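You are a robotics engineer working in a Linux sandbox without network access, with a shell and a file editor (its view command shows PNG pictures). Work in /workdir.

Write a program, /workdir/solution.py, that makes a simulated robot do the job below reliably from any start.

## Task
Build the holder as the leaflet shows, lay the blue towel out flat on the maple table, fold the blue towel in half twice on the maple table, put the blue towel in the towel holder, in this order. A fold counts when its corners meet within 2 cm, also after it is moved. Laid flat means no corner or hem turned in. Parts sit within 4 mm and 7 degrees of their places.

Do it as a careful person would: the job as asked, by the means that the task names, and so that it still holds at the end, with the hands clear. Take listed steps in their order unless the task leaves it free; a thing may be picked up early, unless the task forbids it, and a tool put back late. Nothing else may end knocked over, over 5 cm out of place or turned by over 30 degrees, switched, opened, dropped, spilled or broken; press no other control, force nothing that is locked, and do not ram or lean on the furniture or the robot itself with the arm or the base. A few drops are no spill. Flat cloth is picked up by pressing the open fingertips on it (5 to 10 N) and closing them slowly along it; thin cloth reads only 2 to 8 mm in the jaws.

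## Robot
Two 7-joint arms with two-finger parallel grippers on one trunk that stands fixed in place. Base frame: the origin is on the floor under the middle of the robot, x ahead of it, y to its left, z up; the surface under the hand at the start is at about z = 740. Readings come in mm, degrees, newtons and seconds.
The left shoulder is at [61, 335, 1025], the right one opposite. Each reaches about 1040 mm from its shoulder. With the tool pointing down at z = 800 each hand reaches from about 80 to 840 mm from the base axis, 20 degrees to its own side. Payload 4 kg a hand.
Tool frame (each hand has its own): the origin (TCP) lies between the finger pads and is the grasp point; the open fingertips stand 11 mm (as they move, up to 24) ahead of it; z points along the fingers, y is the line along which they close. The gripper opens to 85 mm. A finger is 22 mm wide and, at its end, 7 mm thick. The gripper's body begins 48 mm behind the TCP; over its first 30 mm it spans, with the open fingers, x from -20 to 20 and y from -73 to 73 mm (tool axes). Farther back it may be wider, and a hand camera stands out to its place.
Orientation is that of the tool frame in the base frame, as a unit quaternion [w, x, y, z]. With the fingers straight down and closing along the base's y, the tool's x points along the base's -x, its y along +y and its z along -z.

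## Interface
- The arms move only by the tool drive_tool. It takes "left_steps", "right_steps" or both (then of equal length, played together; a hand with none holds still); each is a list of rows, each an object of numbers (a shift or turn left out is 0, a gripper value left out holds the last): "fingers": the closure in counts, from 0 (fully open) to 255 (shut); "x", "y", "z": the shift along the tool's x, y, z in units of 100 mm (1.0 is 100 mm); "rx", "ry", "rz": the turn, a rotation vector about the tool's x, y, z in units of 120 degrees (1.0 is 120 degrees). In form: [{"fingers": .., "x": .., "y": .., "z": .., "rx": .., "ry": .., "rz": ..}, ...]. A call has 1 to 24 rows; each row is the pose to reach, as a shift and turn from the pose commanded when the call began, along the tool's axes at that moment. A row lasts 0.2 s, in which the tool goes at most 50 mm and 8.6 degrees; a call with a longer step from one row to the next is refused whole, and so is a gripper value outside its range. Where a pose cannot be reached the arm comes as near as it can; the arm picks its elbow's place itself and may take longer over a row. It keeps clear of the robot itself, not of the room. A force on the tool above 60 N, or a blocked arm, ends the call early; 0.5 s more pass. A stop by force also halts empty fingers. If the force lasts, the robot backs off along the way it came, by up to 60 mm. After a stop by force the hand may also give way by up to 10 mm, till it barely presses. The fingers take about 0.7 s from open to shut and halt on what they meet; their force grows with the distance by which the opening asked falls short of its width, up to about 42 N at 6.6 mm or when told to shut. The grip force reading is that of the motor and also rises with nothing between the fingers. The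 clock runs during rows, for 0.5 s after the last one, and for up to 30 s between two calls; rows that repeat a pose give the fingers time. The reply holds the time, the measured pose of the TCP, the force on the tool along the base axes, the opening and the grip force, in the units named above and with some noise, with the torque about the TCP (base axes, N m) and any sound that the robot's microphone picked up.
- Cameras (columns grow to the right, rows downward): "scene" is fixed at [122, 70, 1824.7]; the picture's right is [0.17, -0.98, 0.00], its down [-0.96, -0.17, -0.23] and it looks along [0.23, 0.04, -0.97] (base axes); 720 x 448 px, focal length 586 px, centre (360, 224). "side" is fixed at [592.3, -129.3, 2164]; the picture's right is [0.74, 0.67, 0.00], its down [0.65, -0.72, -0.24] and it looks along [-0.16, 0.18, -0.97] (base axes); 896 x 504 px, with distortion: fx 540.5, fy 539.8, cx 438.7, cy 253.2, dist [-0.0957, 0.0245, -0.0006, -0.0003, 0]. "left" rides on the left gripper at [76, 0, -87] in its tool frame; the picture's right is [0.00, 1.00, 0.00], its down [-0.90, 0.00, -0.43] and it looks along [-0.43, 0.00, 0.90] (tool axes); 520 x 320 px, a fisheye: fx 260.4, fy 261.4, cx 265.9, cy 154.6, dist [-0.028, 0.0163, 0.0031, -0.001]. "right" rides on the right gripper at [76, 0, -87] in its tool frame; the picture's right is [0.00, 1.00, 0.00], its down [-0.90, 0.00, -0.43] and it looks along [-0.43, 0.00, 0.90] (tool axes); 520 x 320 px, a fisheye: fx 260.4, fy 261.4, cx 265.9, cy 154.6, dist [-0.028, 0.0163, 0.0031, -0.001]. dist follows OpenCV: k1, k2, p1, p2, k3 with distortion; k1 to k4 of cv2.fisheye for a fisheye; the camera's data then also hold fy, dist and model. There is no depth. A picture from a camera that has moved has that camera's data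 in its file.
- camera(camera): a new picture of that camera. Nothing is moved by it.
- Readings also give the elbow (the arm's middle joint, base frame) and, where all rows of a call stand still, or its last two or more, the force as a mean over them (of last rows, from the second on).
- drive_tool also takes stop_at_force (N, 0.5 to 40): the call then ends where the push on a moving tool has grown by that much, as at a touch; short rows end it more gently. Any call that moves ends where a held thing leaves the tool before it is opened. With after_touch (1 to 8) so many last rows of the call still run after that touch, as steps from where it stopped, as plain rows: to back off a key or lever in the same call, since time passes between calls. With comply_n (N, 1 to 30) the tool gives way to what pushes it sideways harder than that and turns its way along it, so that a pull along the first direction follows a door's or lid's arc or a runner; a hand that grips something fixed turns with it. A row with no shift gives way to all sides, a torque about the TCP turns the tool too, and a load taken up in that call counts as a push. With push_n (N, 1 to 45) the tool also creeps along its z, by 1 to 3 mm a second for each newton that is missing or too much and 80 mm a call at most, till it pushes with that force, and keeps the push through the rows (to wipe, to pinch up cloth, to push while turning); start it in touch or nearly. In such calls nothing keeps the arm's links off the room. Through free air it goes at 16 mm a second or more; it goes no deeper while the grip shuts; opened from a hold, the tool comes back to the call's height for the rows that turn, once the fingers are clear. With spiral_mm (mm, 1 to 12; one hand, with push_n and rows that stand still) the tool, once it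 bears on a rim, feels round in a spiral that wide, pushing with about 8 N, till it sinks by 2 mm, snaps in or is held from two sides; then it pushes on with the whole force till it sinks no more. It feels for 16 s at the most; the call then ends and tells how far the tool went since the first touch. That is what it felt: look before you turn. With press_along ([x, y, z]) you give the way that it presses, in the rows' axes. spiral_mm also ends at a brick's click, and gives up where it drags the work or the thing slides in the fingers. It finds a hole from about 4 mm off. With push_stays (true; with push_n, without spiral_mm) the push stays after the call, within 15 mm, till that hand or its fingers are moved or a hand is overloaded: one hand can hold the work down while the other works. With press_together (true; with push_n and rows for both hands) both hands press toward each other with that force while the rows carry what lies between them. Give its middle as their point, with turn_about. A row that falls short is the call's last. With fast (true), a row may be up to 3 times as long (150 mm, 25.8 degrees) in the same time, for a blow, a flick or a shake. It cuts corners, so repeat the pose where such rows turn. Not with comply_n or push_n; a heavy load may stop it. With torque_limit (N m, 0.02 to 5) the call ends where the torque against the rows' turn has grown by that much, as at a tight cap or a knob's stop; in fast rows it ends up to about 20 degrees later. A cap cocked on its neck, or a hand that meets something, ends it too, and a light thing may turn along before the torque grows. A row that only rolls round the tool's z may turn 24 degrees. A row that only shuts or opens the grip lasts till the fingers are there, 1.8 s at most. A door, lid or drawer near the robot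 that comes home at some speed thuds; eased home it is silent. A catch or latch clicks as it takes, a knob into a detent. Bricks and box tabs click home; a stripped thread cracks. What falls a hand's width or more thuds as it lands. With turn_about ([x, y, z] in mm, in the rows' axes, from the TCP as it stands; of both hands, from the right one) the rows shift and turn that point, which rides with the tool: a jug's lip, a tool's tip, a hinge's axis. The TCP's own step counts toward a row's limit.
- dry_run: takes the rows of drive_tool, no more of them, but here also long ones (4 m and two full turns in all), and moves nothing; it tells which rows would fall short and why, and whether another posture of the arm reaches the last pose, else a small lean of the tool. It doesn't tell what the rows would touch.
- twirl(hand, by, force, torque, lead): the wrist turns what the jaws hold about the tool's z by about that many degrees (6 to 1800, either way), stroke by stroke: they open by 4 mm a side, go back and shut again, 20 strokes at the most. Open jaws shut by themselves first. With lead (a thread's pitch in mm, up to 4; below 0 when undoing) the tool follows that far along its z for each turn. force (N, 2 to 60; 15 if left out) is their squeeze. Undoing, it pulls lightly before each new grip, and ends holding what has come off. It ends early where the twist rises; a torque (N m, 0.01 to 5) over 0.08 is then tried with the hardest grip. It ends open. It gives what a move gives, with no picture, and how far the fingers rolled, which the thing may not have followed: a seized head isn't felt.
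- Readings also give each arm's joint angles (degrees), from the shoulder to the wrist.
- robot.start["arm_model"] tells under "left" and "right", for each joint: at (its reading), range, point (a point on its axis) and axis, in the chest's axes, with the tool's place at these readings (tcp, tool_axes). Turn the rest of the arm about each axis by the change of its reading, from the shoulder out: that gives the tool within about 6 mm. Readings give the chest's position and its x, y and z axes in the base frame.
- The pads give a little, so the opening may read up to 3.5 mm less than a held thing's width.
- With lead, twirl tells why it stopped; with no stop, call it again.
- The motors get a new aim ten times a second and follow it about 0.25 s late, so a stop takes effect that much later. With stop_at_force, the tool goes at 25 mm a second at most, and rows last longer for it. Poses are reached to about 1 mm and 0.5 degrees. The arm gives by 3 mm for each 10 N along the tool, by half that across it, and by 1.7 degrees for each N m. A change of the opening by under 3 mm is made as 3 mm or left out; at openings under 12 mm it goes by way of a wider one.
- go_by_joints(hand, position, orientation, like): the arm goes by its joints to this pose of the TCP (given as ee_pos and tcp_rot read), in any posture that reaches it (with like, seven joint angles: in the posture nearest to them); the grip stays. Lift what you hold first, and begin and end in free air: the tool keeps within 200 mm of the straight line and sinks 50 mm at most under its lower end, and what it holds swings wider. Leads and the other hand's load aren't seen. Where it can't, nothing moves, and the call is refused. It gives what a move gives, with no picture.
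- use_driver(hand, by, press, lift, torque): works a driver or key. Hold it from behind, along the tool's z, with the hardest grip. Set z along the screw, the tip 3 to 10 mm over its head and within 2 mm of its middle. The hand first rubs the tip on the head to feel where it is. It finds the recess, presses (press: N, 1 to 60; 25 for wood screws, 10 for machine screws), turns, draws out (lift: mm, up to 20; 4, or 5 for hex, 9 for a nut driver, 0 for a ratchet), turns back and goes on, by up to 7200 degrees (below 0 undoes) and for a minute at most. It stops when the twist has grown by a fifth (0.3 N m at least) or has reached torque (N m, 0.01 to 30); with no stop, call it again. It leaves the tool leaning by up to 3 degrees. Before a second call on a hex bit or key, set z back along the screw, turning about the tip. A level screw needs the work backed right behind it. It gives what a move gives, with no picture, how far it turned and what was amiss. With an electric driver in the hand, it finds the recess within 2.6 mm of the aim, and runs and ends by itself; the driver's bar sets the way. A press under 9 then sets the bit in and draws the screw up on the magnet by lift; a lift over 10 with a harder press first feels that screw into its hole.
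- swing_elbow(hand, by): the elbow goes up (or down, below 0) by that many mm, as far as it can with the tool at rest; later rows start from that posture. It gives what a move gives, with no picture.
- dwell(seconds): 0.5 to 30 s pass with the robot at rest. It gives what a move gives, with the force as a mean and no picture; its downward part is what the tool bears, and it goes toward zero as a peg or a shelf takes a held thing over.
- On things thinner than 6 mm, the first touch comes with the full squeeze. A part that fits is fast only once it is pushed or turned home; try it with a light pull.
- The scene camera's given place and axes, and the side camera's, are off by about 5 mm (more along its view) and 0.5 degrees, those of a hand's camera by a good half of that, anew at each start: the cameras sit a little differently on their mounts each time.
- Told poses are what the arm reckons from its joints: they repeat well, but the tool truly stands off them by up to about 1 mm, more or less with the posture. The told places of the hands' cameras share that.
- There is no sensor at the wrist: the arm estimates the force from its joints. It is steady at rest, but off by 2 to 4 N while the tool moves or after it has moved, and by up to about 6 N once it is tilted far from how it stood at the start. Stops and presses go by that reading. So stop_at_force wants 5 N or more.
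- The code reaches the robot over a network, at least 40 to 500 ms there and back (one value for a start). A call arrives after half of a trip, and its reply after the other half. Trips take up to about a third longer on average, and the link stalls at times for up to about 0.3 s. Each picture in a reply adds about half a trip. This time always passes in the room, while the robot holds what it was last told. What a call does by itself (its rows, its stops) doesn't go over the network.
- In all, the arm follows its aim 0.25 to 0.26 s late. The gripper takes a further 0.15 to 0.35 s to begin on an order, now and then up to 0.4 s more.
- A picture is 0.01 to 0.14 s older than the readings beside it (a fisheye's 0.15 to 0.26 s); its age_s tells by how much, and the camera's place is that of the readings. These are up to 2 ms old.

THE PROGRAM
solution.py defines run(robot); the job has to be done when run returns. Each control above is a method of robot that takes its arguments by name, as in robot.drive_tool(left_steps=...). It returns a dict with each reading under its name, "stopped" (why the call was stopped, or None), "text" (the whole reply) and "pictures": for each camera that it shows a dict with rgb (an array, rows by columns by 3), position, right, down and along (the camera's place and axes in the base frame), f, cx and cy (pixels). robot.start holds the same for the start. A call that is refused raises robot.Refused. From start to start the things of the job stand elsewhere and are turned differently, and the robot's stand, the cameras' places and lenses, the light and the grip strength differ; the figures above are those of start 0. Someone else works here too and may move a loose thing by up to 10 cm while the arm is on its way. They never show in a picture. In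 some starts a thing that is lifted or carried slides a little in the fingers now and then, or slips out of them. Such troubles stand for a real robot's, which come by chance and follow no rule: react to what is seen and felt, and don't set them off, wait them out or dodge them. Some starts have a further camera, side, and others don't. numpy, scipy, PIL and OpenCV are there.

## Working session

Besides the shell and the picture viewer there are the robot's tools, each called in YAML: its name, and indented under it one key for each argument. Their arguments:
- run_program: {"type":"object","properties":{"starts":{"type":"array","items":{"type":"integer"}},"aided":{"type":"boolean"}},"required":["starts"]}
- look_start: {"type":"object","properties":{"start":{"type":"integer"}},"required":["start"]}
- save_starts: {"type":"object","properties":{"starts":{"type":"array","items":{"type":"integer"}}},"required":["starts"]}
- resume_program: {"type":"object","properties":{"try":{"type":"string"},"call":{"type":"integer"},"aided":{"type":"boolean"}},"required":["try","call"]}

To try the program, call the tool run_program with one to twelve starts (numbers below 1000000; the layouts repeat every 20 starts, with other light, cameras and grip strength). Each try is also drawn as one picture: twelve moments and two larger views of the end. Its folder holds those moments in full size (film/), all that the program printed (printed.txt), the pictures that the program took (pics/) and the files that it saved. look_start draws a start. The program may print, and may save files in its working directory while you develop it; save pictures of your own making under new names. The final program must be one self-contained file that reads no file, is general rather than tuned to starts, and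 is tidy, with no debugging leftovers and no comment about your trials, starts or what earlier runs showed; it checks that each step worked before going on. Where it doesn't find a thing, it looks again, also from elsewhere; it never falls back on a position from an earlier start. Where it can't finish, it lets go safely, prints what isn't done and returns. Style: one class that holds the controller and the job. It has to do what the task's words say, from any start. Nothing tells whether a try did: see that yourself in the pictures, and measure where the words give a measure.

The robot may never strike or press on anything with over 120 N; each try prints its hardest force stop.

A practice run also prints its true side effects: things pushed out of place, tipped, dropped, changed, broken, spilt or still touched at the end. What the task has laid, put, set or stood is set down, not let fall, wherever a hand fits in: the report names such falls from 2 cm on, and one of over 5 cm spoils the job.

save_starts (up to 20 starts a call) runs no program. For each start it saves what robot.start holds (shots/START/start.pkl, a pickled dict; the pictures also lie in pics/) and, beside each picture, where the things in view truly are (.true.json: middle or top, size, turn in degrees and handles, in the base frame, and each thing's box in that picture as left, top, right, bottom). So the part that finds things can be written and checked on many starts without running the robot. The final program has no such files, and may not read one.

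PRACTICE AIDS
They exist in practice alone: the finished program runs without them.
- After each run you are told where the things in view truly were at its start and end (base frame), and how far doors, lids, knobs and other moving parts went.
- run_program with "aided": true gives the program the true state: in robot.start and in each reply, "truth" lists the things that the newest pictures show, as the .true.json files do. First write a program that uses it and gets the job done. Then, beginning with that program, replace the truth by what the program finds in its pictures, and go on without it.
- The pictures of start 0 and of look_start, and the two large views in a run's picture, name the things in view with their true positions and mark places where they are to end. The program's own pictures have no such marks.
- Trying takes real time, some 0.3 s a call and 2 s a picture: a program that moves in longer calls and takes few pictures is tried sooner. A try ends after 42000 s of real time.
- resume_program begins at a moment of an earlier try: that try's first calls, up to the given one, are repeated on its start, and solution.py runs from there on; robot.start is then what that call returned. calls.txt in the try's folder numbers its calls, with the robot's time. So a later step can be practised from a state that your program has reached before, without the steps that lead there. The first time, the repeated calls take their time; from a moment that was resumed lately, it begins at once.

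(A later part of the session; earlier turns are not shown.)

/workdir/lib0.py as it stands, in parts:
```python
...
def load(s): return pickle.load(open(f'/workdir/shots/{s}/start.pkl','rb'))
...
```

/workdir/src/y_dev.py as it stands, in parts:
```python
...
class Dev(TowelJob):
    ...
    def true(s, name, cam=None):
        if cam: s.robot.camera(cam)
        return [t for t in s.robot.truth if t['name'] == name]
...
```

```bash
cd /workdir && cat src/d_build.py; cat src/y_dev.py; cat e22.py
```

```text
    # ------------------------------------------------------------------ building the holder

    def slat_place(self, name):
        """Where a slat belongs on the base as last seen."""
        base, top = self.base, TABLE + BASE[2]
        if name == 'cross':
            return standing(CROSS, local(base, NOTCH_OFFSET), top, base.yaw + 90)
        return standing(SIDE, local(base, 0, GROOVE_OFFSET if name == 'left' else -GROOVE_OFFSET), top - GROOVE[2], base.yaw)

    def see_base(self, views, calibrate=False):
        """Find the base in the views. True if it was found."""
        view = views[-1]
        guesses = [(self.base.middle[:2], self.base.yaw)] if self.base else []
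        for xy, yaw in chain(guesses, oblongs(overhead(view, view.walnut, TABLE + BASE[2]), BASE, 20, 0.4)):
            known, mount = self.base, self.mount[view.hand]
            self.base = standing(BASE, xy, TABLE, yaw)
            slats = [self.slat_place(name) for name in self.seated]
            if self.fit(self.base, views, slats, calibrate, (9, 9, 6, 6, 4, 3, 2.5, 2.5)) > (0.7 if mount.any() or calibrate else 0.45):
                return True
            self.base, self.mount[view.hand] = known, mount
        return False

    def find_base(self, hand, yaw=None):
        """Look for the base where it was, then from higher up along the table."""
        places = [(np.array([380.0, y]), 1180) for y in (-200, -50, -350, 150)]
        self.use(hand)
        for xy, height in ([(self.base.middle[:2], 1060)] if self.base else []) + places:
            for _ in range(2):
                self.travel({hand: self.vantage(hand, xy, height, yaw)}, hold=1)
                if not self.see_base([self.look(hand)]):
                    break
                if height < 1100 and np.linalg.norm(self.base.middle[:2] - xy) < 30:
                    return
                xy, height = self.base.middle[:2], 1060
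        raise RuntimeError('the base of the holder was not found')

    def calibrate(self, hand):
        """Learn how the hand's camera sits from views of the base with the hand turned and shifted."""
        for _ in range(3):
            self.find_base(hand)
            views = []
            for yaw, across in ((-260, 0), (-180, 80), (-180, -80), (-100, 0)):
                aim = self.vantage(hand, local(self.base, 0, across), 1035, self.base.yaw + yaw)
                if self.reaches(hand, aim):
                    self.travel({hand: aim}, hold=1)
                    views.append(self.look(hand))
            if self.see_base(views, calibrate=True):
                return
        raise RuntimeError('a camera could not be calibrated')

    def inspect(self, slat):
        """Three views across a slat, from the hand that is nearer to it."""
        hand, xy = 'left' if slat.middle[1] > 0 else 'right', slat.middle[:2]
        self.use(hand)
        yaw = wrap(slat.yaw - 90, self.easy_yaw(hand, xy), 180)
        views = []
        for slant in (-21, 0, 21):
            self.travel({hand: self.vantage(hand, xy, 1030, yaw, slant, 14)}, widths={hand: OPEN}, hold=1)
            views.append(self.look(hand))
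        return views

    def find_slat(self, size, near):
        """Look for a slat of this size near a place, then all along the table. Gives it and the others seen."""
        for spot in (near, *(np.array([380.0, y]) for y in (500, 300, 100, -100, -300))):
            hand = 'left' if spot[1] > 0 else 'right'
            self.use(hand)
            self.travel({hand: self.vantage(hand, spot, 1150, -180)}, widths={hand: OPEN}, hold=1)
            slats = self.see_slats([self.look(hand)]) or [standing(size, spot, TABLE, 0)]
            guess = min(slats, key=lambda slat: np.linalg.norm(slat.middle[:2] - spot))
            for _ in range(3):
                slats = self.see_slats(self.inspect(guess))
                slat = min((slat for slat in slats if slat.size == size), default=None,
                           key=lambda slat: np.linalg.norm(slat.middle[:2] - near) - 400 * slat.score)
                if slat is None:
                    break
                if np.linalg.norm((slat.middle - guess.middle)[:2]) < 45 and abs(wrap(slat.yaw - guess.yaw, 0, 180)) < 20:
                    return slat, [other for other in slats if other is not slat]
                guess = slat
        raise RuntimeError('a slat was not found')

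    def stand(self, size):
        """Where on the base the left hand leaves a slat for the right one."""
        return standing(size, local(self.base, 0, 50), TABLE + BASE[2], self.base.yaw)

    def plan(self, hand, slat, name, along=0.0):
        """The most upright grip on the slat's faces with which the hand brings it to its seat, else to the stand."""
        goals = [(name, False)] + [(name, True)] * (name == 'cross') if (hand, name) != ('left', 'right') else []
        for goals in (goals, [('stand', False)] * (hand == 'left')):
            for pitch, yaw, (goal, turned) in product(sorted(range(-36, 29, 2), key=abs), (-180, 0), goals):
                plan = SimpleNamespace(grip=pose([along, 0, slat.size[2] / 2 - BITE], yaw, pitch), size=slat.size,
                                       goal=goal, turned=turned)
                tilts = (-6, 6) if goal in HANDS else (0,)
                aims = [self.holding(hand, thing, plan.grip) + pose([0, 0, up], 0, tilt)
                        for thing, some in ((slat, (0,)), (self.target(plan), tilts))
                        for up, tilt in product((-5, max(0, CARRY - foot(thing))), some)]
                if all(self.reaches(hand, aim, 5) and abs(self.posture(hand, aim)[0] - 180 - aim[3]) < 162 for aim in aims):
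                    return plan
        return None

    def target(self, plan):
        seat = self.stand(plan.size) if plan.goal == 'stand' else self.slat_place(plan.goal)
        return standing(seat.size, seat.middle[:2], foot(seat), seat.yaw + 180 * plan.turned)

    def grasp(self, hand, thing, grip, width, depth):
        """Move in along the fingers and close on a slat that is this wide. True if the hand has it."""
        aim = self.holding(hand, thing, grip)
        back = pose(-frame(*aim[3:])[:, 2], 0)
        self.travel({hand: aim + (depth + 14) * back}, widths={hand: min(width + 14, OPEN)})
        if not self.go({hand: aim}, step=8, stop_at_force=10):
            self.go({hand: self.at[hand] + 3 * back})
        if np.linalg.norm(self.at[hand][:3] - aim[:3]) < 8:
            self.grip([hand], 0)
            if abs(self.width(hand) - width) < 4.5:
                self.held[hand] = width - 6
                return True
        self.let_go(hand, width)
        return False

    def let_go(self, hand, width=SIDE[1]):
        self.grip([hand], min(width + 14, OPEN))
        self.shift([hand], -(BITE + 25) * self.axes(hand)[:, 2], step=25)

    def lift(self, hand, thing):
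        """Raise a grasped slat to where it clears the others and the towel."""
        self.shift([hand], [0, 0, CARRY - foot(thing)], step=14, ease=True)

    def crowding(self, slat, others):
        """The direction in which a lying slat has to move for the fingers to fit beside it, if any."""
        across = heading(slat.yaw + 90)
        for side, other in product((1, -1), others):
            beside = slat.middle[:2] + side * np.outer(np.arange(0, slat.size[2] / 2 + 42, 4), across)
            if other.axes[2, 2] > 0.7 and inside(other, beside, 6).any():
                return -side * across
        return None

    def nudge(self, hand, slat, toward):
        """Press on the slat, on its upper edge if it stands steeply, and drag it."""
        steep = abs(slat.axes[2, 2]) > 0.6
        spot = slat.middle + slat.axes @ (np.sign(slat.axes[2]) * slat.size / 2 * [0, 1, steep])
        aim = pose(spot + [*(4 * toward * steep), 0], wrap(slat.yaw, self.easy_yaw(hand, spot), 180))
        self.travel({hand: aim + pose([0, 0, 20], 0)}, widths={hand: 0})
        self.go({hand: aim - pose([0, 0, 10], 0)}, step=4, stop_at_force=6)
        self.shift([hand], [*(toward * (70 if steep else 45)), 0], step=3, push_n=8 if steep else 12)
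        self.shift([hand], [0, 0, 40])

    def turn_upright(self, giver, taker, slat, name, end):
        """Pick a lying slat up by its edges and pass it to the other hand. Gives that hand's plan."""
        side, face = 1 if taker == 'left' else -1, np.sign(slat.axes[2, 1])
        meeting = standing(slat.size, (410, self.base.middle[1] + 215), CARRY,
                           20 * side + 90 * (1 + face * side), 0, 45 * face)
        depth = 4 + drawn_back(slat.size[2])
        for along, pitch, yaw in product((32 * end, -32 * end), sorted(range(-20, 21, 4), key=abs), (-180, 0)):
            edges = pose([along, -face * depth, 0], yaw, pitch, -90 * face * np.cos(np.radians(yaw)))
            plan = self.plan(taker, meeting, name, -along)
            if plan and all(self.reaches(giver, self.holding(giver, thing, edges), -35) for thing in (slat, meeting)):
                break
        else:
            return None
        if not self.grasp(giver, slat, edges, slat.size[2], depth):
            return None
        self.lift(giver, slat)
        self.go({giver: self.holding(giver, meeting, edges)}, step=30, ease=True)
        taken = self.grasp(taker, meeting, plan.grip, SIDE[1], BITE + 25)
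        if not taken:
            self.go({giver: self.holding(giver, standing(slat.size, meeting.middle[:2], TABLE - 2, meeting.yaw, 0, 90 * face), edges)},
                    step=8, stop_at_force=9)
        self.let_go(giver, slat.size[2])
        self.use(taker)
        return plan if taken else None

    def approach(self, hand, plan):
        """Carry the held slat to the base, and see where the base is now."""
        over = standing(plan.size, local(self.base, 45, 135), CARRY, self.target(plan).yaw)
        self.go({hand: self.holding(hand, over, plan.grip)}, step=35, ease=True, hold=1)
        if not self.see_base([self.look(hand)]):
            self.find_base(hand, self.at[hand][3])
        self.say(f'base {self.base.middle[:2]} {self.base.yaw:.2f}', [hand])

    def seat_slat(self, hand, plan):
        """Lower the held slat into its place by feel. True if it is there."""
        seat = self.target(plan)
        depth = rim = {'cross': 48.0, 'stand': 0.0}.get(plan.goal, GROOVE[2])

        def aim(along, across, height, tilt=0.0):
            xy = local(seat, along + seat.size[2] / 2 * np.sin(np.radians(tilt)), across)
            return self.holding(hand, standing(seat.size, xy, foot(seat) + rim + height, seat.yaw, tilt), plan.grip)

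        def lower(along, across=0.0, end=-depth - 3):
            """Come down at this offset till the slat bears, and tell how far under the rim that is."""
            self.go({hand: aim(along, across, end)}, step=4, stop_at_force=9)
            return aim(0, 0, 0)[2] - self.tip(hand)[2]

        def hop(sunk, along):
            self.play({hand: [self.at[hand] + pose([0, 0, 2], 0), aim(along, 0, 2 - sunk)]})
            return lower(along)

        if plan.goal == 'stand':
            self.go({hand: aim(0, 0, 30)}, step=30, ease=True)
            lower(0, 0, -12)
            return True
        aside = 17 * np.sign((self.base.middle - seat.middle)[:2] @ heading(seat.yaw + 90))
        self.go({hand: aim(7, aside, 30)}, step=30, ease=True)
        for lead, wide in ((1, 3.5), (-1, 5.0), (1, 7.0), (-1, 9.0)):
            # Setting the slat down beside its seat levels it in the fingers and gives the rim's height.
            rim -= lower(7 * lead, aside, -14)
            self.say(f'rim {rim:.1f}', [hand])
            self.shift([hand], [0, 0, 4])
            sweep = np.interp(np.arange(15), [0, 7, 12, 14], [-wide, wide, -wide, 0])
            if plan.goal == 'cross':
                self.play({hand: [aim(7 * lead, -wide, 3), *(aim(7 * lead, across, -3.5) for across in sweep)]})
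                sunk = lower(7 * lead)
                self.say(f'swept {sunk:.1f}', [hand])
                offsets = SEARCH if sunk > 16 else ()
            else:
                back, tilt = -lead * 3 * wide, lead * 6
                self.play({hand: [aim(back, -wide, 3, tilt), *(aim(back, across, -3.5, tilt) for across in sweep),
                                  aim(back, 0, -8, tilt), aim(back / 2, 0, -8, tilt), aim(0, 0, -8, tilt),
                                  aim(lead, 0, -8, tilt / 2)]})
                sunk = lower(lead)
                self.say(f'swept {sunk:.1f}', [hand])
                offsets = lead * np.arange(3.5, 14, 2.5) if sunk > 3 else ()
            for along in offsets:
                if sunk < depth - 2.5:
                    sunk = hop(sunk, along)
                    self.say(f'hop {along} {sunk:.1f}', [hand])
            if sunk >= depth - 2.5:
                return True
            self.shift([hand], [0, 0, sunk + 12], step=10)
            self.go({hand: aim(-7 * lead, aside, 10)})
        lower(0, aside, -14)
        return False

    def pick_slat(self, name, slat, others, misses):
        """Take the slat as it stands or lies, or else move it to lie better. Gives the hand that has it and its plan."""
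        hand, other = ('left', 'right') if slat.middle[1] > 120 else ('right', 'left')
        on_base = inside(self.base, slat.middle[:2])
        away = self.crowding(slat, others + [self.slat_place(seated) for seated in self.seated])
        self.use(hand)
        if slat.axes[2, 2] > 0.96 and misses % 3 < 2:
            plan = self.plan(hand, slat, name)
            if not plan or not self.grasp(hand, slat, plan.grip, SIDE[1], BITE):
                return hand, None
            if on_base and slat.size == SIDE:
                self.shift([hand], [0, 0, TABLE + BASE[2] + 30 - foot(slat)], step=14, ease=True)
            else:
                self.lift(hand, slat)
                self.approach(hand, plan)
            return hand, plan
        if abs(slat.axes[2, 2]) < 0.6 and away is None and misses % 3 < 2:
            plan = self.turn_upright(hand, other, slat, name, (-1) ** misses)
            if plan:
                self.approach(other, plan)
            return other, plan
        rising = slat.axes[:2, 2] * np.sign(slat.axes[2, 2])
        if away is None and 0.1 < abs(slat.axes[2, 2]) < 0.98:
            away = -unit(rising)
        elif away is None:
            away = heading(wrap(slat.yaw, 0, 180) - 90 * np.sign(slat.middle[1] - self.base.middle[1] - 200))
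        self.nudge(hand, slat, away)
        return hand, None

    def install(self, name):
        """Bring a slat to its seat, wherever it stands or has fallen."""
        size, near, misses, passed = self.slat_place(name).size, np.array([380.0, 540.0]), 0, False
        for _ in range(16):
            if passed or inside(self.base, near, 40):
                self.find_base('right')
            slat, others = (self.stand(size), []) if passed else self.find_slat(size, near)
            misses = misses + 1 if np.linalg.norm(slat.middle[:2] - near) < 6 and not passed else 0
            near, passed = slat.middle[:2], False
            try:
                hand, plan = self.pick_slat(name, slat, others, misses)
                if plan:
                    there = self.seat_slat(hand, plan)
                    near, misses, passed = self.tip(hand)[:2], -1, plan.goal == 'stand'
                    self.let_go(hand)
                    if there and not passed:
                        return self.seated.append(name)
            except InterruptedError as slip:
                near, misses = slip.args[0], -1
                self.say('SLIPPED')
                for hand in HANDS:
                    if self.at[hand][2] < CLEAR:
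                        self.let_go(hand)
        raise RuntimeError('a slat did not go into its place')

    def build_holder(self):
        for hand in ('right', 'left'):
            self.calibrate(hand)
        for name in ('right', 'left', 'cross'):
            self.install(name)


import pickle, time, sys
np.set_printoptions(precision=1, suppress=True, linewidth=200)
class Spy:
    def __init__(s, robot):
        s.r = robot; s.start = robot.start; s.n = 0; s.calls = 0; s.truth = robot.start.get('truth'); s.T = time.time(); s.last = None
        if 'left_ee_pos' not in s.start or 'chest position' not in s.start: s.start = s.dwell(seconds=0.5)
    def camera(s, camera):
        r = s.r.camera(camera=camera); s.n += 1; s.calls += 1; c = dict(r['pictures'][camera])
        if 'truth' in r: c['truth'] = s.truth = r['truth']
        c['reading'] = s.last and {k: v for k, v in s.last.items() if k not in ('pictures', 'text', 'arm_model', 'truth')}
        pickle.dump(c, open(f'p{s.n:03d}_{camera}_{sys._getframe(2).f_code.co_name.replace("_", "")}.pkl', 'wb')); return r
    def __getattr__(s, name):
        def f(**k):
            r = getattr(s.r, name)(**k); s.calls += 1
            if 'left_ee_pos' in r: s.last = r
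            with open('log.txt', 'a') as o: o.write(f"#{s.calls} {sys._getframe(1).f_code.co_name} { {a: b for a, b in k.items() if 'steps' not in a} } {r['text']}\n")
            return r
        return f
class Dev(TowelJob):
    def say(s, tag, hs=HANDS):
        r = s.reading
        with open('say.txt', 'a') as o: print(tag, f"#{s.robot.calls} t{r['clock']:.0f}({time.time()-s.robot.T:.0f})", (r['stopped'] or '')[:7], *[f"{h[0]}: {s.tip(h)} F{r[h+'_contact_force']} w{r[h+'_grip_width']}" for h in hs], file=o)
    inject = 0; rng = None
    def play(s, paths, widths=None, **k):
        h = next(iter(paths)); who = sys._getframe(3).f_code.co_name + sys._getframe(4).f_code.co_name
        if s.inject and h in s.held and s.held[h] > 2 and not k and not widths and len(paths[h]) > 4:
            s.rng = s.rng or np.random.default_rng(int(s.robot.start['left_ee_pos'][0] * 1000 + s.robot.start['pictures']['left']['f'] * 100))
            if s.rng.random() < 0.3:
                s.inject -= 1; i = int(s.rng.integers(2, len(paths[h]))); w = s.held.pop(h) + 6
                TowelJob.play(s, {h: paths[h][:i + 1]}, {h: [0] * (i - 1) + [w + 12] * 2}); s.say('INJECT', [h]); s.held = {}
                raise InterruptedError(s.tip(h)[:2])
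        return TowelJob.play(s, paths, widths, **k)
    def true(s, name, cam=None):
        if cam: s.robot.camera(cam)
        return [t for t in s.robot.truth if t['name'] == name]
    def layout(s):
        B = s.true('slat board')[0]['centre']
        L = [(360,461),(397,461),(392,469),(395,462),(367,467),(367,461),(390,461),(380,465),(380,415),(371,460),(369,470),(405,469),(380,468),(364,569),(359,466),(409,411),(384,466),(372,567),(396,462),(385,520)]
        return int(np.argmin(np.linalg.norm(np.array(L) - B[:2], axis=1)))
def run(robot):
    J = Dev(Spy(robot)); J.inject = 3 * (type(robot).__name__ != "Mock")
    try: J.build_holder()
    except RuntimeError as e: print('FAILED', e)
    open('mount.txt', 'w').write(repr({h: m.tolist() for h, m in J.mount.items()}))
```

```bash
cd /workdir && cat cloth0.py cloth1.py; cat vt.py; cat t10.py; cat sv.sh; cat mock.py; ls runs
```

```text
class Cloth(Motion):
    def azimuth(s, h, p): return bearing(np.asarray(p)[:2] - s.shoulder[h][:2])
    def grasp_pose(s, h, xy, inward, turn=0.0, end=None, yaw=None):
        end = xy if end is None else end
        if yaw is None: yaw = wrap(bearing(inward), (s.azimuth(h, xy) + s.azimuth(h, end) - turn) / 2 - 180, 180)
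        else: yaw = wrap(yaw, s.azimuth(h, xy) - 180)
        for pitch in sorted(np.arange(-40, 41, 2.0), key=abs):
            q = pose([*xy, TABLE], yaw, pitch)
            if REACH[0] + 2 < s.span(h, q) < REACH[1] - 2: return q
    def pinch(s, goals, w, push=7, high=45):
        hs = list(goals)
        def at(h, v, z):
            q = goals[h].copy(); R = frame(*q[3:])
            q[:3] += (TIP - ext(v)) * R[:, 2]; q[2] += z + 11 * abs(R[2, 0]); return q
        assert s.go({h: at(h, w, high) for h in hs}, widths={h: w for h in hs}, hold=1)
        s.go({h: at(h, w, 3) for h in hs}, step=22)
        s.play({h: [s.at[h]] * 3 for h in hs}, push_n=push); s.say('  press', hs)
        vs = np.linspace(w, 0, int(w / 6) + 1)[1:]
        s.play({h: [s.at[h] + at(h, v, 0) - at(h, w, 0) for v in vs] for h in hs}, {h: vs for h in hs}, push_n=push); s.say('  shut', hs)
    def pair(s):
        a, b = s.at['left'], s.at['right']
        return (a[:3] + b[:3]) / 2, bearing(a[:2] - b[:2]), np.linalg.norm(a[:2] - b[:2])
    def carry(s, centre, angle, gap, splay=0.0, **k):
        c0, a0, g0 = s.pair(); da = wrap(angle - a0); q0 = {h: s.at[h].copy() for h in HANDS}
        def curve(u):
            c = c0 + u * (np.asarray(centre) - c0); d = np.array([*heading(a0 + u * da), 0]) * (g0 + u * (gap - g0)) / 2; out = {}
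            for h, sg in zip(HANDS, (1, -1)):
                y = q0[h][3] + da; lean = -sg * splay * np.array([np.sin(np.radians(y)), np.cos(np.radians(y))])
                out[h] = pose(c + sg * d, q0[h][3] + u * da, *(q0[h][4:] + u * (lean - q0[h][4:])))
            return out
        return s.trace(curve, **k)
    def stretch(s, limit, force=5):
        a, b = s.at['left'], s.at['right']; d = unit(a[:3] - b[:3]); e = np.array([*d, 0, 0, 0]) * (limit - np.linalg.norm(a[:3] - b[:3])) / 2
        s.go({'left': a + e, 'right': b - e}, step=4, stop_at_force=force)
        g = np.linalg.norm(s.tip('left') - s.tip('right')); s.say(f'stretch {g:.0f}'); return g
    def unpinch(s, hs, w, outward, push=4):
        s.go({h: s.at[h] * [1, 1, 0, 1, 1, 1] + [0, 0, 743 + 11 * abs(s.rot(h)[2, 0]), 0, 0, 0] for h in hs}, step=10)
        s.play({h: [s.at[h]] * 2 for h in hs}, push_n=push); s.say('  press', hs)
        vs = np.linspace(0, w, int(w / 6) + 1)[1:]
        s.play({h: [s.at[h] + [*((TIP - ext(v)) * s.rot(h)[:, 2] + np.array([*outward[h], 0]) * v / 2), 0, 0, 0] for v in vs] for h in hs}, {h: vs for h in hs}, push_n=push); s.say('  open', hs)
        s.shift(hs, [0, 0, 70], step=25)
    def look(s, y=150):
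        s.go({'left':pose([400,y,980],-180,-20),'right':pose([400,-200,950],-150)},widths={h:85 for h in HANDS}); s.snap('left'); return s.tw()
class Cloth1(Cloth):
    def pinch(s, goals, w, push=7, high=45, slide=None, rate=6):
        hs = list(goals); slide = slide or {h: (0, 0) for h in hs}
        def at(h, v, z):
            q = goals[h].copy(); R = frame(*q[3:])
            q[:3] += (TIP - ext(v)) * R[:, 2]; q[2] += z + 11 * abs(R[2, 0]); q[:2] += np.array(slide[h]) * (w - v) / 2; return q
        assert s.go({h: at(h, w, high) for h in hs}, widths={h: w for h in hs}, hold=1)
        s.go({h: at(h, w, 3) for h in hs}, step=22)
        s.play({h: [s.at[h]] * 3 for h in hs}, push_n=push); s.say('  press', hs)
        vs = np.linspace(w, 0, int(w / rate) + 1)[1:]
        s.play({h: [s.at[h] + at(h, v, 0) - at(h, w, 0) for v in vs] for h in hs}, {h: vs for h in hs}, push_n=push); s.say('  shut', hs)
    def look(s, y=150):
        s.go({'left':pose([330,y,980],-180,-20),'right':pose([400,-200,950],-150)},widths={h:85 for h in HANDS}); s.snap('left'); return s.tw()
    def spread(s, tag):
        s.snap('side', tag); t = s.towel(); C = np.array(t['own_corners'])
        D = np.linalg.norm(C[:, None] - C[None], axis=2)
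        print(tag, 'max', D.max().round(), 'mean', C.mean(0).round().tolist(), (C - C[1]).astype(int).tolist(), 'top', t['top_z'], f'({time.time()-s.T:.0f})', flush=True)
    def shape(s, tag):
        s.snap('side', tag); t = s.towel(); C = np.array(t['own_corners']); d = lambda i, j: round(float(np.linalg.norm(C[i] - C[j])))
        print(tag, C.astype(int).tolist(), 'long', d(0, 3), d(1, 2), 'short', d(0, 1), d(2, 3), 'diag', d(0, 2), d(1, 3), 'top', t['top_z'], t['lies_open'], flush=True)
        return C[:, :2]
    def tug(s, a, c, far, push=8):
        u = unit(a - c); yaw = -180
        g = {'left': pose([*a, 743], yaw), 'right': pose([*c, 743], yaw)}
        s.go({h: g[h] + [0, 0, 50, 0, 0, 0] for h in HANDS}, widths={h: 0 for h in HANDS}, hold=1)
        s.go(g, step=22); s.play({h: [s.at[h]] * 3 for h in HANDS}, push_n=push)
        s.play({h: [s.at[h] + [*(sg * u * far * k / 5), 0, 0, 0, 0] for k in range(1, 6)] for h, sg in zip(HANDS, (1, -1))}, push_n=push); s.say('tug'); s.shape('held')
        s.shift(HANDS, [0, 0, 50], step=25)
import glob,pickle,sys,time,numpy as np,cv2
def build(*parts):
    ns={}; exec(''.join(open(f'/workdir/src/{p}.py').read() for p in parts),ns); return ns
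def pics(run,start,pat): return [(f.split('_')[-2],pickle.load(open(f,'rb'))) for f in sorted(glob.glob(f'/workdir/runs/{run:03d}_start{start}/p*{pat}*.pkl'))]
def pix(view,P):
    x,y,z=np.moveaxis((P-view.place)@view.axes,-1,0); r=np.hypot(x,y)+1e-9; a=np.arctan2(r,z); s=a*np.polyval([*view.dist[::-1],1],a*a)/r
    return np.stack([x*s,y*s],-1)*view.focal+view.centre
def draw(J,view,things,k=2):
    im=cv2.cvtColor(cv2.resize((255*(view.grey/255)**0.7).astype(np.uint8),None,fx=k,fy=k,interpolation=cv2.INTER_CUBIC),cv2.COLOR_GRAY2BGR)
    for t in things:
        P,N,f,w=J.edges(view,t,[o for o in things if o is not t],2.5)
        for p,e,ww in zip(pix(view,P),f,w): cv2.circle(im,tuple(((p+0.5)*k-0.5).round().astype(int)),1,(0,255,0) if abs(e)<0.6 and ww>0.1 else (0,255,255) if abs(e)<1.2 and ww>0.1 else (0,0,255),-1)
    return im
def grid(ims,cols,out='/workdir/v/a.png'):
    ims=list(ims)
    h=max(i.shape[0] for i in ims); w=max(i.shape[1] for i in ims); ims=[np.pad(i,((0,h-i.shape[0]),(0,w-i.shape[1]),(0,0))) for i in ims]
    while len(ims)%cols: ims.append(np.zeros_like(ims[0]))
    cv2.imwrite(out,np.vstack([np.hstack(ims[i:i+cols]) for i in range(0,len(ims),cols)]))
def col(m): return cv2.applyColorMap(np.clip(128+127*m,0,255).astype(np.uint8),cv2.COLORMAP_JET)
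from vt import *
ns=build('a_head','b_move','c_see'); globals().update(ns)
ims=[]
for run,st,n in eval(sys.argv[1]):
    f=glob.glob(f'runs/{run:03d}_start{st}/p{n:03d}*.pkl')[0]; c=pickle.load(open(f,'rb')); ims.append(c['rgb'][...,::-1])
grid(ims,3)
#!/bin/bash
# sv.sh run start [from] [to]
grep -v "see1\|^hop\|^base\|^none" runs/$(printf %03d $1)_start$2/say.txt | sed 's/ F\[.*\] w/ w/; s/([0-9]*) / /; s/  */ /g; s/\.[0-9]\([] ]\)/\1/g' | cut -c1-110 | sed -n "${3:-1},${4:-200}p"
"""Kinematic stand-in for smoke tests: python mock.py layout [layout...]"""
import sys,os,pickle,json,glob,numpy as np,cv2,importlib.util,io,contextlib,traceback
from scipy.spatial.transform import Rotation as Ro
sp=importlib.util.spec_from_file_location('sol','/workdir/solution.py'); S=importlib.util.module_from_spec(sp); sp.loader.exec_module(S)
class Mock:
    class Refused(Exception): pass
    def __init__(s,n):
        st=pickle.load(open(f'/workdir/shots/{n}/start.pkl','rb')); T={}
        for f in glob.glob(f'/workdir/shots/{n}/**/*.true.json',recursive=True):
            j=json.load(open(f))
            for t in (j if isinstance(j,list) else j['things']):
                if 'centre' in t: T[(t['name'],tuple(t['centre']))]=t
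        s.T=list(T.values()); s.P={}
        for i,t in enumerate(s.T):
            sz={'towel holder':S.BASE,'side slat':S.SIDE,'cross slat':S.CROSS,'slat board':(290,140,12)}.get(t['name'])
            if sz: s.P[i]=S.standing(sz,t['centre'][:2],752 if sz[1]==10 else 740,t['yaw']+90)
            if t['name']=='towel holder': s.base=s.P[i]
        s.towel=S.standing((392,275,2),(390,[t for t in s.T if t['name']=='blue towel'][0]['centre'][1]),740,88)
        s.H={h:dict(p=np.array(st[h+'_ee_pos']),R=np.diag([-1.,1,-1]),w=85.,yaw=0.,held=None) for h in S.HANDS}
        for h in S.HANDS: s.H[h]['R']=S.frame(-180); s.H[h]['yaw']=-180.
        s.t=0; s.calls=0; s.pics=0; s.start=s.read(); s.start['truth']=s.truth()
    def truth(s):
        for i,p in s.P.items(): s.T[i]=dict(s.T[i],centre=p.middle.round().tolist(),yaw=p.yaw-90,tilt=0)
        return s.T
    def read(s,stopped=None):
        r={'stopped':stopped,'text':'','clock':s.t,'chest position':[0,0,1025]}
        for h,H in s.H.items():
            sh=np.array([61,335 if h=='left' else -335,1025]); w=H['p']-309*H['R'][:,2]; q=S.bearing(w-sh)-180-H['yaw']
            far=np.linalg.norm(w-sh); lean=np.degrees(np.arccos((w-sh)[2]/far)-np.arccos(np.clip((421**2+far**2-314**2)/(842*far),-1,1)))
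            if s.calls>3 and lean<3: print('   MOCK lean',h,round(lean),H['p'].round(),s.calls)
            if s.calls>3 and (abs(q)>178 or not 262<np.linalg.norm(w-sh)<712): print('   MOCK reach',h,round(q),round(np.linalg.norm(w-sh)),H['p'].round())
            r.update({h+'_ee_pos':H['p'].tolist(),h+'_tcp_rot':np.roll(Ro.from_matrix(H['R']).as_quat(),1).tolist(),h+'_grip_width':H['w'],h+'_contact_force':[0,0,0],h+'_elbow':sh.tolist(),h+'_joint angles':[0,20,0,0,0,0]+[q if h=='left' else -q]})
        return r
    def dwell(s,seconds): s.t+=seconds; return s.read()
    def drive_tool(s,stop_at_force=None,push_n=None,**k):
        stopped=None; s.calls+=1
        for h,H in s.H.items():
            rows=k.get(h+'_steps')
            if not rows: continue
            assert 1<=len(rows)<=24; p0,R0=H['p'].copy(),H['R'].copy()
            for r in rows:
                p=p0+R0@np.array([r['x'],r['y'],r['z']])*100; R=R0@Ro.from_rotvec(np.array([r['rx'],r['ry'],r['rz']])*120,degrees=True).as_matrix()
                if np.linalg.norm(p-H['p'])>50.01*(3 if k.get('fast') else 1) or S.angle_between(R,H['R'])>8.61*(3 if k.get('fast') else 1): raise s.Refused(f'step {np.linalg.norm(p-H["p"])} {S.angle_between(R,H["R"])}')
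                H['p'],H['R']=p,R; H['yaw']=S.wrap(Ro.from_matrix(R*[-1,1,-1]).as_euler('ZXY',degrees=True)[0],H['yaw']); tip=p+24*R[:,2]
                if 'fingers' in r:
                    H['w']=85*(1-r['fingers']/255)
                    if H['w']>11: H['held']=None
                    elif H['held'] is None:
                        for P in s.P.values():
                            if P.size[1]==10 and np.linalg.norm((P.middle-tip)[:2])<8 and tip[2]<815: H['held']=(P,tip[2]-P.middle[2]); H['rel']=R.T@P.axes
                    H['w']=10. if H['held'] else max(H['w'],2.5)
                if H['held']:
                    P,dz=H['held']; P.middle=tip-[0,0,dz]; P.axes=R@H['rel']; P.yaw=S.bearing(P.axes[:,0]); d=(P.middle-s.base.middle)@s.base.axes
                    if stop_at_force:
                        floor=(747 if np.hypot(d[0],abs(d[1])-98)<2 else 753 if abs(abs(d[1])-98)<2 else 759) if P.size==S.SIDE else (759 if np.hypot(d[0]-110,d[1])<2 else 783 if abs(d[0]-110)<2 else 807)
                        e=floor-(P.middle[2]-P.size[2]/2)
                        if e>0: H['p'][2]+=e; P.middle[2]+=e; stopped='force'; break
            if push_n: H['p'][2]+=742-(H['p']+24*H['R'][:,2])[2]
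        s.t+=0.2*max(len(k.get(h+'_steps',[])) for h in S.HANDS)+0.7
        return s.read(stopped)
    def camera(s,camera):
        s.pics+=1
        if camera not in s.H: return {'pictures':{camera:{}},'truth':s.truth()}
        H=s.H[camera]; R=H['R']; A=R@np.array([[0,1,0],[-0.9015,0,-0.4328],[-0.4328,0,0.9015]]).T; o=H['p']+R@[76,0,-87]
        x,y=np.meshgrid((np.arange(520)-260)/260,(np.arange(320)-160)/260); a=np.hypot(x,y)+1e-9; D=np.dstack([x/a*np.sin(a),y/a*np.sin(a),np.cos(a)])@A.T
        at=lambda z:o+D*((z-o[2])/np.minimum(D[...,2],-1e-3))[...,None]
        im=np.zeros((320,520,3))+[215,180,120]; G=at(742); m=S.inside(s.towel,G[...,:2]); im[m]=[60,110,170]
        im[m&(((G[...,:2]-s.towel.middle[:2])@S.heading(s.towel.yaw+90)+120)%39.5<13)]=[215,210,195]
        for P in sorted(s.P.values(),key=lambda P:(P.size[1]==10,-np.linalg.norm(P.middle-o))):
            im[S.hits(P,o,o+D)]=[225,220,205] if P.size[1]==140 else [80,50,32]; G=at(P.middle[2]+P.size[2]/2)[...,:2]
            if P.size[1]!=140: im[S.inside(P,G)]=[150,105,75]
            if P.size==S.SIDE: im[S.inside(S.standing((12,10,1),S.local(P,110),0,P.yaw),G)]=[40,25,15]
            if P.size==S.BASE:
                for sg in (1,-1): im[S.inside(S.standing(S.GROOVE,S.local(P,0,sg*98),0,P.yaw),G)]=[40,22,15]
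        return {'truth':s.truth(),'pictures':{camera:dict(rgb=im.astype(np.uint8),position=o,right=A[:,0],down=A[:,1],along=A[:,2],f=260,fy=260,cx=260,cy=160,dist=[0,0,0,0])}}
os.makedirs('/tmp/mock',exist_ok=True); os.chdir('/tmp/mock')
for n in sys.argv[1:]:
    m=Mock(int(n)); out=io.StringIO()
    try:
        with contextlib.redirect_stdout(out): S.run(m)
    except Exception: out.write('CRASH '+traceback.format_exc()[-900:])
    L=out.getvalue().split('\n'); bad=[i for i,l in enumerate(L) if 'CRASH' in l]
    print(n,'t',round(m.t),'calls',m.calls,'pics',m.pics,*(L if os.environ.get('V') else [l for l in L if 'MOCK' in l or 'FAIL' in l or 'ot done' in l][:4]+(L[bad[0]:] if bad else [])),sep='\n' if bad or os.environ.get('V') else ' ')
002_start0
003_start0
004_start0
005_start0
006_start0
007_start0
008_start0
009_start0
010_start0
011_start0
012_start0
013_start0
014_start0
015_start0
016_start0
017_start0
018_start0
019_start0
020_start0
021_start0
022_start0
023_start0
023_start1
023_start2
023_start3
023_start4
023_start5
024_start6
025_start0
025_start13
025_start4
025_start8
026_start0
026_start1
026_start2
026_start3
027_start1
027_start13
027_start22
027_start35
027_start4
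027_start8
028_start1
028_start13
028_start22
028_start35
028_start4
028_start8
029_start1
029_start13
029_start22
029_start35
029_start4
029_start8
030_start1
030_start22
030_start35
030_start41
030_start46
031_start1
031_start22
031_start35
031_start46
031_start54
031_start63
032_start1
032_start22
032_start35
032_start4
032_start54
032_start63
033_start1
033_start22
033_start35
033_start4
033_start54
033_start63
```

View /workdir/start0/pics/000_scene.png

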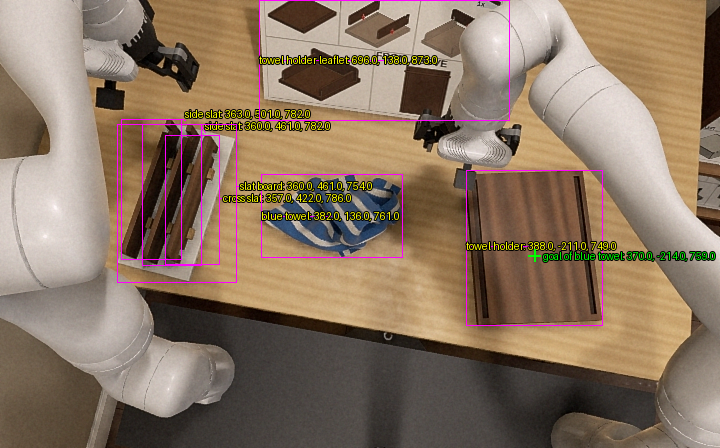

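```bash
cd /workdir && ls -lt e*.py | head -30; for r in 016 017 018 019 020; do echo == $r; ls runs/${r}_start0; done; for f in e12.py e13.py e14.py e15.py e16.py; do echo "== $f"; cat $f; done
```

```text
-rw-r--r-- 1 agent agent  248 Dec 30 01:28 e22.py
-rw-r--r-- 1 agent agent 1833 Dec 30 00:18 e21.py
-rw-r--r-- 1 agent agent  933 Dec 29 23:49 e20.py
-rw-r--r-- 1 agent agent 1487 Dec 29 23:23 e19.py
-rw-r--r-- 1 agent agent  852 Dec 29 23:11 e18.py
-rw-r--r-- 1 agent agent  415 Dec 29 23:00 e17.py
-rw-r--r-- 1 agent agent  944 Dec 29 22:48 e16.py
-rw-r--r-- 1 agent agent  635 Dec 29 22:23 e15.py
-rw-r--r-- 1 agent agent  782 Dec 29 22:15 e14.py
-rw-r--r-- 1 agent agent  926 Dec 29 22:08 e13.py
-rw-r--r-- 1 agent agent  451 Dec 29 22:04 e12.py
-rw-r--r-- 1 agent agent  471 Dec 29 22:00 e11.py
-rw-r--r-- 1 agent agent  867 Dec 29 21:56 e10.py
-rw-r--r-- 1 agent agent  713 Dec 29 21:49 e9.py
-rw-r--r-- 1 agent agent  313 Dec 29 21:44 e8.py
-rw-r--r-- 1 agent agent  672 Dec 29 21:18 e7.py
-rw-r--r-- 1 agent agent  920 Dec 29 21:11 e6.py
-rw-r--r-- 1 agent agent  643 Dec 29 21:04 e5.py
-rw-r--r-- 1 agent agent 1127 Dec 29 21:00 e4.py
-rw-r--r-- 1 agent agent 1330 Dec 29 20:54 e3.py
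-rw-r--r-- 1 agent agent  964 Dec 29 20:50 e2.py
-rw-r--r-- 1 agent agent 1102 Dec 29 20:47 e1.py
== 016
calls.txt
film
film.png
p001_left_.pkl
p002_right_.pkl
p003_left_.pkl
p004_right_.pkl
p005_left_.pkl
p006_side_.pkl
p007_left_.pkl
p008_right_.pkl
pics
printed.txt
solution.py
== 017
calls.txt
film
film.png
p001_side_.pkl
p002_side_.pkl
p003_side_.pkl
p004_left_.pkl
pics
printed.txt
solution.py
== 018
calls.txt
film
film.png
p001_side_.pkl
p002_left_.pkl
p003_left_.pkl
p004_side_.pkl
p005_side_.pkl
p006_left_.pkl
pics
printed.txt
solution.py
== 019
calls.txt
film
film.png
p001_side_.pkl
p002_left_.pkl
p003_left_.pkl
p004_left_.pkl
p005_left_.pkl
p006_right_.pkl
pics
printed.txt
solution.py
== 020
calls.txt
film
film.png
p001_side_minus hang.pkl
p002_side_minus.pkl
p003_side_long hang.pkl
p004_side_long.pkl
p005_side_roll hang.pkl
p006_side_roll.pkl
p007_side_roll2 hang.pkl
p008_side_roll2.pkl
pics
printed.txt
solution.py
== e12.py
def run(robot):
    b = Cloth1(robot)
    cen,ang,g=b.pair(); w=48
    b.stretch(300,force=5); cen,ang,g=b.pair(); g-=4
    b.carry([225,150,1005],90,g,step=25); b.snap('side'); b.tw()
    b.carry([360,150,950],90,g,step=22); b.snap('side'); b.tw()
    b.carry([545,150,765],90,g,step=22); b.say('laid'); b.snap('side'); b.tw()
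    b.carry([555,150,752],90,g,step=15); b.say('laid')
    b.unpinch(HANDS,w+6,{'left':(0,1),'right':(0,-1)})
    b.look()
== e13.py
def run(robot):
    b = Cloth1(robot)
    b.snap('side'); C=b.tw()[:,:2]
    b.go({'left':pose([300,270,800],-90,0)},widths={'left':85}); b.snap('left')
    b.go({'left':pose([400,300,860],-90,0)})
    a,c=(C[2]+C[3])/2,(C[0]+C[1])/2
    w=48; u=unit(a-c)
    b.pinch({'left':b.grasp_pose('left',a-u*12,-u,yaw=bearing(u)-180),'right':b.grasp_pose('right',c+u*12,u,yaw=bearing(u)-180)},w)
    cen,ang,g=b.pair(); print(cen,ang,g)
    b.carry([cen[0],cen[1],890],ang,g,step=20); b.say('up')
    assert min(b.width(h) for h in HANDS)>1
    b.carry([260,150,890],90,g,step=25,ease=True,hold=3); b.snap('left'); b.tw()
    b.carry([260,150,875],90,g,step=25)
    b.carry([350,150,840],90,g,step=20); b.snap('side'); b.tw()
    b.carry([450,150,750],90,g,step=20); b.say('laid'); b.snap('side'); b.tw()
    b.play({h:[b.at[h]]*2 for h in HANDS},{h:30 for h in HANDS}); b.say('open')
    b.shift(HANDS,[0,0,70],step=20)
    b.look()
== e14.py
def run(robot):
    b = Cloth1(robot); h='right'
    b.snap('side'); C=b.tw()[:,:2]
    b.go({'left':pose([380,420,860],-270,0)})
    w=48
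    b.pinch({h:pose([400,150,740],-180)},w)
    b.shift([h],[0,0,60],step=15); b.say('up'); b.snap('left'); b.tw()
    assert b.width(h)>1
    b.shift([h],[0,0,150],step=20,hold=3); b.say('up'); b.snap('left'); b.tw()
    b.go({h:pose([400,-10,950],-180)},step=25,ease=True,hold=2)
    b.go({h:pose([400,-10,930],-180)})
    b.go({h:pose([400,80,895],-180)},step=20); b.snap('left'); b.tw()
    b.go({h:pose([400,235,752],-180)},step=20); b.say('laid'); b.snap('left'); b.tw()
    b.play({h:[b.at[h]]*2},{h:30}); b.say('open')
    b.shift([h],[0,0,70],step=20)
    b.go({h:pose([330,150,950],-180,-20)},widths={h:85}); b.snap('right'); b.tw()
== e15.py
def run(robot):
    b = Cloth1(robot); h='right'
    def lay(tag,pts,roll=0,step=20):
        y0=pts[0][0]
        cur=b.at[h]
        if cur[2]<900: b.go({h:pose([400,cur[1]-np.sign(cur[1]-150)*100,950],-180)},step=35)
        b.go({h:pose([400,y0,950],-180,0,roll)},step=35,ease=True,hold=3); b.spread(tag+' hang')
        for y,z in pts: b.go({h:pose([400,y,z],-180,0,roll)},step=step)
        b.spread(tag); b.say(tag,[h])
    lay('minus',[(300,930),(210,895),(55,758)])
    lay('long',[(-30,925),(130,895),(285,758)])
    lay('roll',[(-10,925),(80,890),(245,765)],roll=-40)
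    lay('roll2',[(-10,925),(80,890),(245,765)],roll=40)
== e16.py
def run(robot):
    b = Cloth1(robot)
    b.snap('side'); C=b.tw()[:,:2]
    a,c=(C[0]+C[3])/2,(C[1]+C[2])/2
    w=48; u=unit(a-c)
    b.go({'left':pose([540,200,860],-180,-10)})
    b.pinch({'left':b.grasp_pose('left',a-u*12,-u,yaw=bearing(u)-180),'right':b.grasp_pose('right',c+u*12,u,yaw=bearing(u)-180)},w)
    cen,ang,g=b.pair(); print(cen,ang,g)
    b.carry([cen[0],cen[1],945],ang,g,8,step=25); b.say('up')
    assert min(b.width(h) for h in HANDS)>1
    b.carry([410,-20,940],0,g,8,step=30,ease=True,hold=3); b.spread('hang')
    b.carry([410,-20,925],0,g,8,step=25)
    b.carry([410,110,895],0,g,8,step=25); b.spread('brush')
    b.carry([410,265,752],0,g,0,step=25); b.say('laid')
    b.play({h:[b.at[h]]*2 for h in HANDS},{h:30 for h in HANDS}); b.say('open')
    b.shift(HANDS,[0,0,70],step=20)
    b.go({'right':pose([300,-100,900],-180)})
    b.go({'left':pose([350,170,950],-180,-20)},widths={'left':85}); b.snap('left'); b.tw()
```

```bash
cd /workdir && python - <<'E'
import json,glob
f=glob.glob('shots/0/**/*scene*.true.json',recursive=True)[0]
j=json.load(open(f))
for t in (j if isinstance(j,list) else j['things']):
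    if 'towel' in t['name']: print(t)
E
cat runs/019_start0/printed.txt | tail -30
```

```text
{'name': 'towel holder', 'centre': [388.0, -211.0, 749.0], 'size': [224.0, 284.0, 19.0], 'yaw': -78.0, 'tilt': 0, 'foot_top_z': [740.0, 759.0], 'box': [466, 170, 602, 325]}
{'name': 'blue towel', 'centre': [382.0, 136.0, 761.0], 'corners': [[330.0, 95.0, 744.0], [458.0, 46.0, 741.0], [445.0, 213.0, 759.0], [352.0, 297.0, 741.0]], 'top_z': 811.0, 'own_corners': [[458.0, 46.0, 741.0], [402.0, 133.0, 741.0], [352.0, 297.0, 741.0], [470.0, 141.0, 741.0]], 'lies_open': 0.27, 'box': [261, 174, 402, 257]}
{'name': 'towel holder', 'top': [370.0, -214.0, 759.0], 'size': [180.0, 240.0], 'yaw': -78.0}
{'name': 'towel holder leaflet', 'centre': [696.0, 138.0, 873.0], 'size': [420.0, 193.0, 265.0], 'yaw': -88.0, 'tilt': 0, 'foot_top_z': [740.0, 1005.0], 'box': [259, 0, 509, 120]}
   towel {'top_z': 758.0, 'own_corners': [[335.0, -53.0, 741.0], [333.0, -41.0, 742.0], [333.0, 347.0, 751.0], [334.0, 346.0, 741.0]], 'lies_open': 0.51}
  press t 121.1 (24)  r: [400.0, 149.9, 739.1] F[-0.6, -0.5, 6.9] w48.1
  shut t 124.5 (48)  r: [401.4, 151.5, 741.8] F[1.4, 1.1, 7.0] w3.0
up t 126.1 (62)  l: [377.9, 419.7, 858.9] F[0.0, -1.0, -1.3] w85.1 r: [399.7, 150.3, 797.5] F[0.8, -0.2, -0.9] w3.0
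   towel {'top_z': 823.0, 'own_corners': [[317.0, -9.0, 741.0], [316.0, 4.0, 742.0], [328.0, 312.0, 751.0], [328.0, 312.0, 741.0]], 'lies_open': 0.41}
up t 129.3 (87)  l: [377.9, 419.7, 858.9] F[-0.1, -1.0, -1.2] w85.1 r: [401.5, 151.6, 949.0] F[0.3, -0.2, 0.3] w3.0
   towel {'top_z': 965.0, 'own_corners': [[324.0, 132.0, 769.0], [329.0, 132.0, 777.0], [324.0, 164.0, 776.0], [329.0, 147.0, 769.0]], 'lies_open': 0.06}
   towel {'top_z': 910.0, 'own_corners': [[316.0, 20.0, 741.0], [323.0, 22.0, 743.0], [312.0, 54.0, 741.0], [331.0, 26.0, 741.0]], 'lies_open': 0.12}
laid t 138.3 (154)  l: [377.9, 419.7, 859.0] F[0.6, -0.7, -1.9] w85.1 r: [400.1, 235.5, 753.1] F[1.4, -0.6, 5.1] w3.0
   towel {'top_z': 777.0, 'own_corners': [[316.0, 58.0, 742.0], [322.0, 65.0, 744.0], [309.0, 85.0, 741.0], [328.0, 64.0, 741.0]], 'lies_open': 0.25}
open t 140.3 (170)  l: [377.9, 419.7, 859.0] F[0.6, -0.7, -1.9] w85.1 r: [400.4, 235.1, 751.2] F[1.7, -0.2, 1.3] w30.0
   towel {'top_z': 767.0, 'own_corners': [[315.0, 58.0, 741.0], [321.0, 64.0, 744.0], [309.0, 85.0, 741.0], [328.0, 64.0, 741.0]], 'lies_open': 0.26}
```

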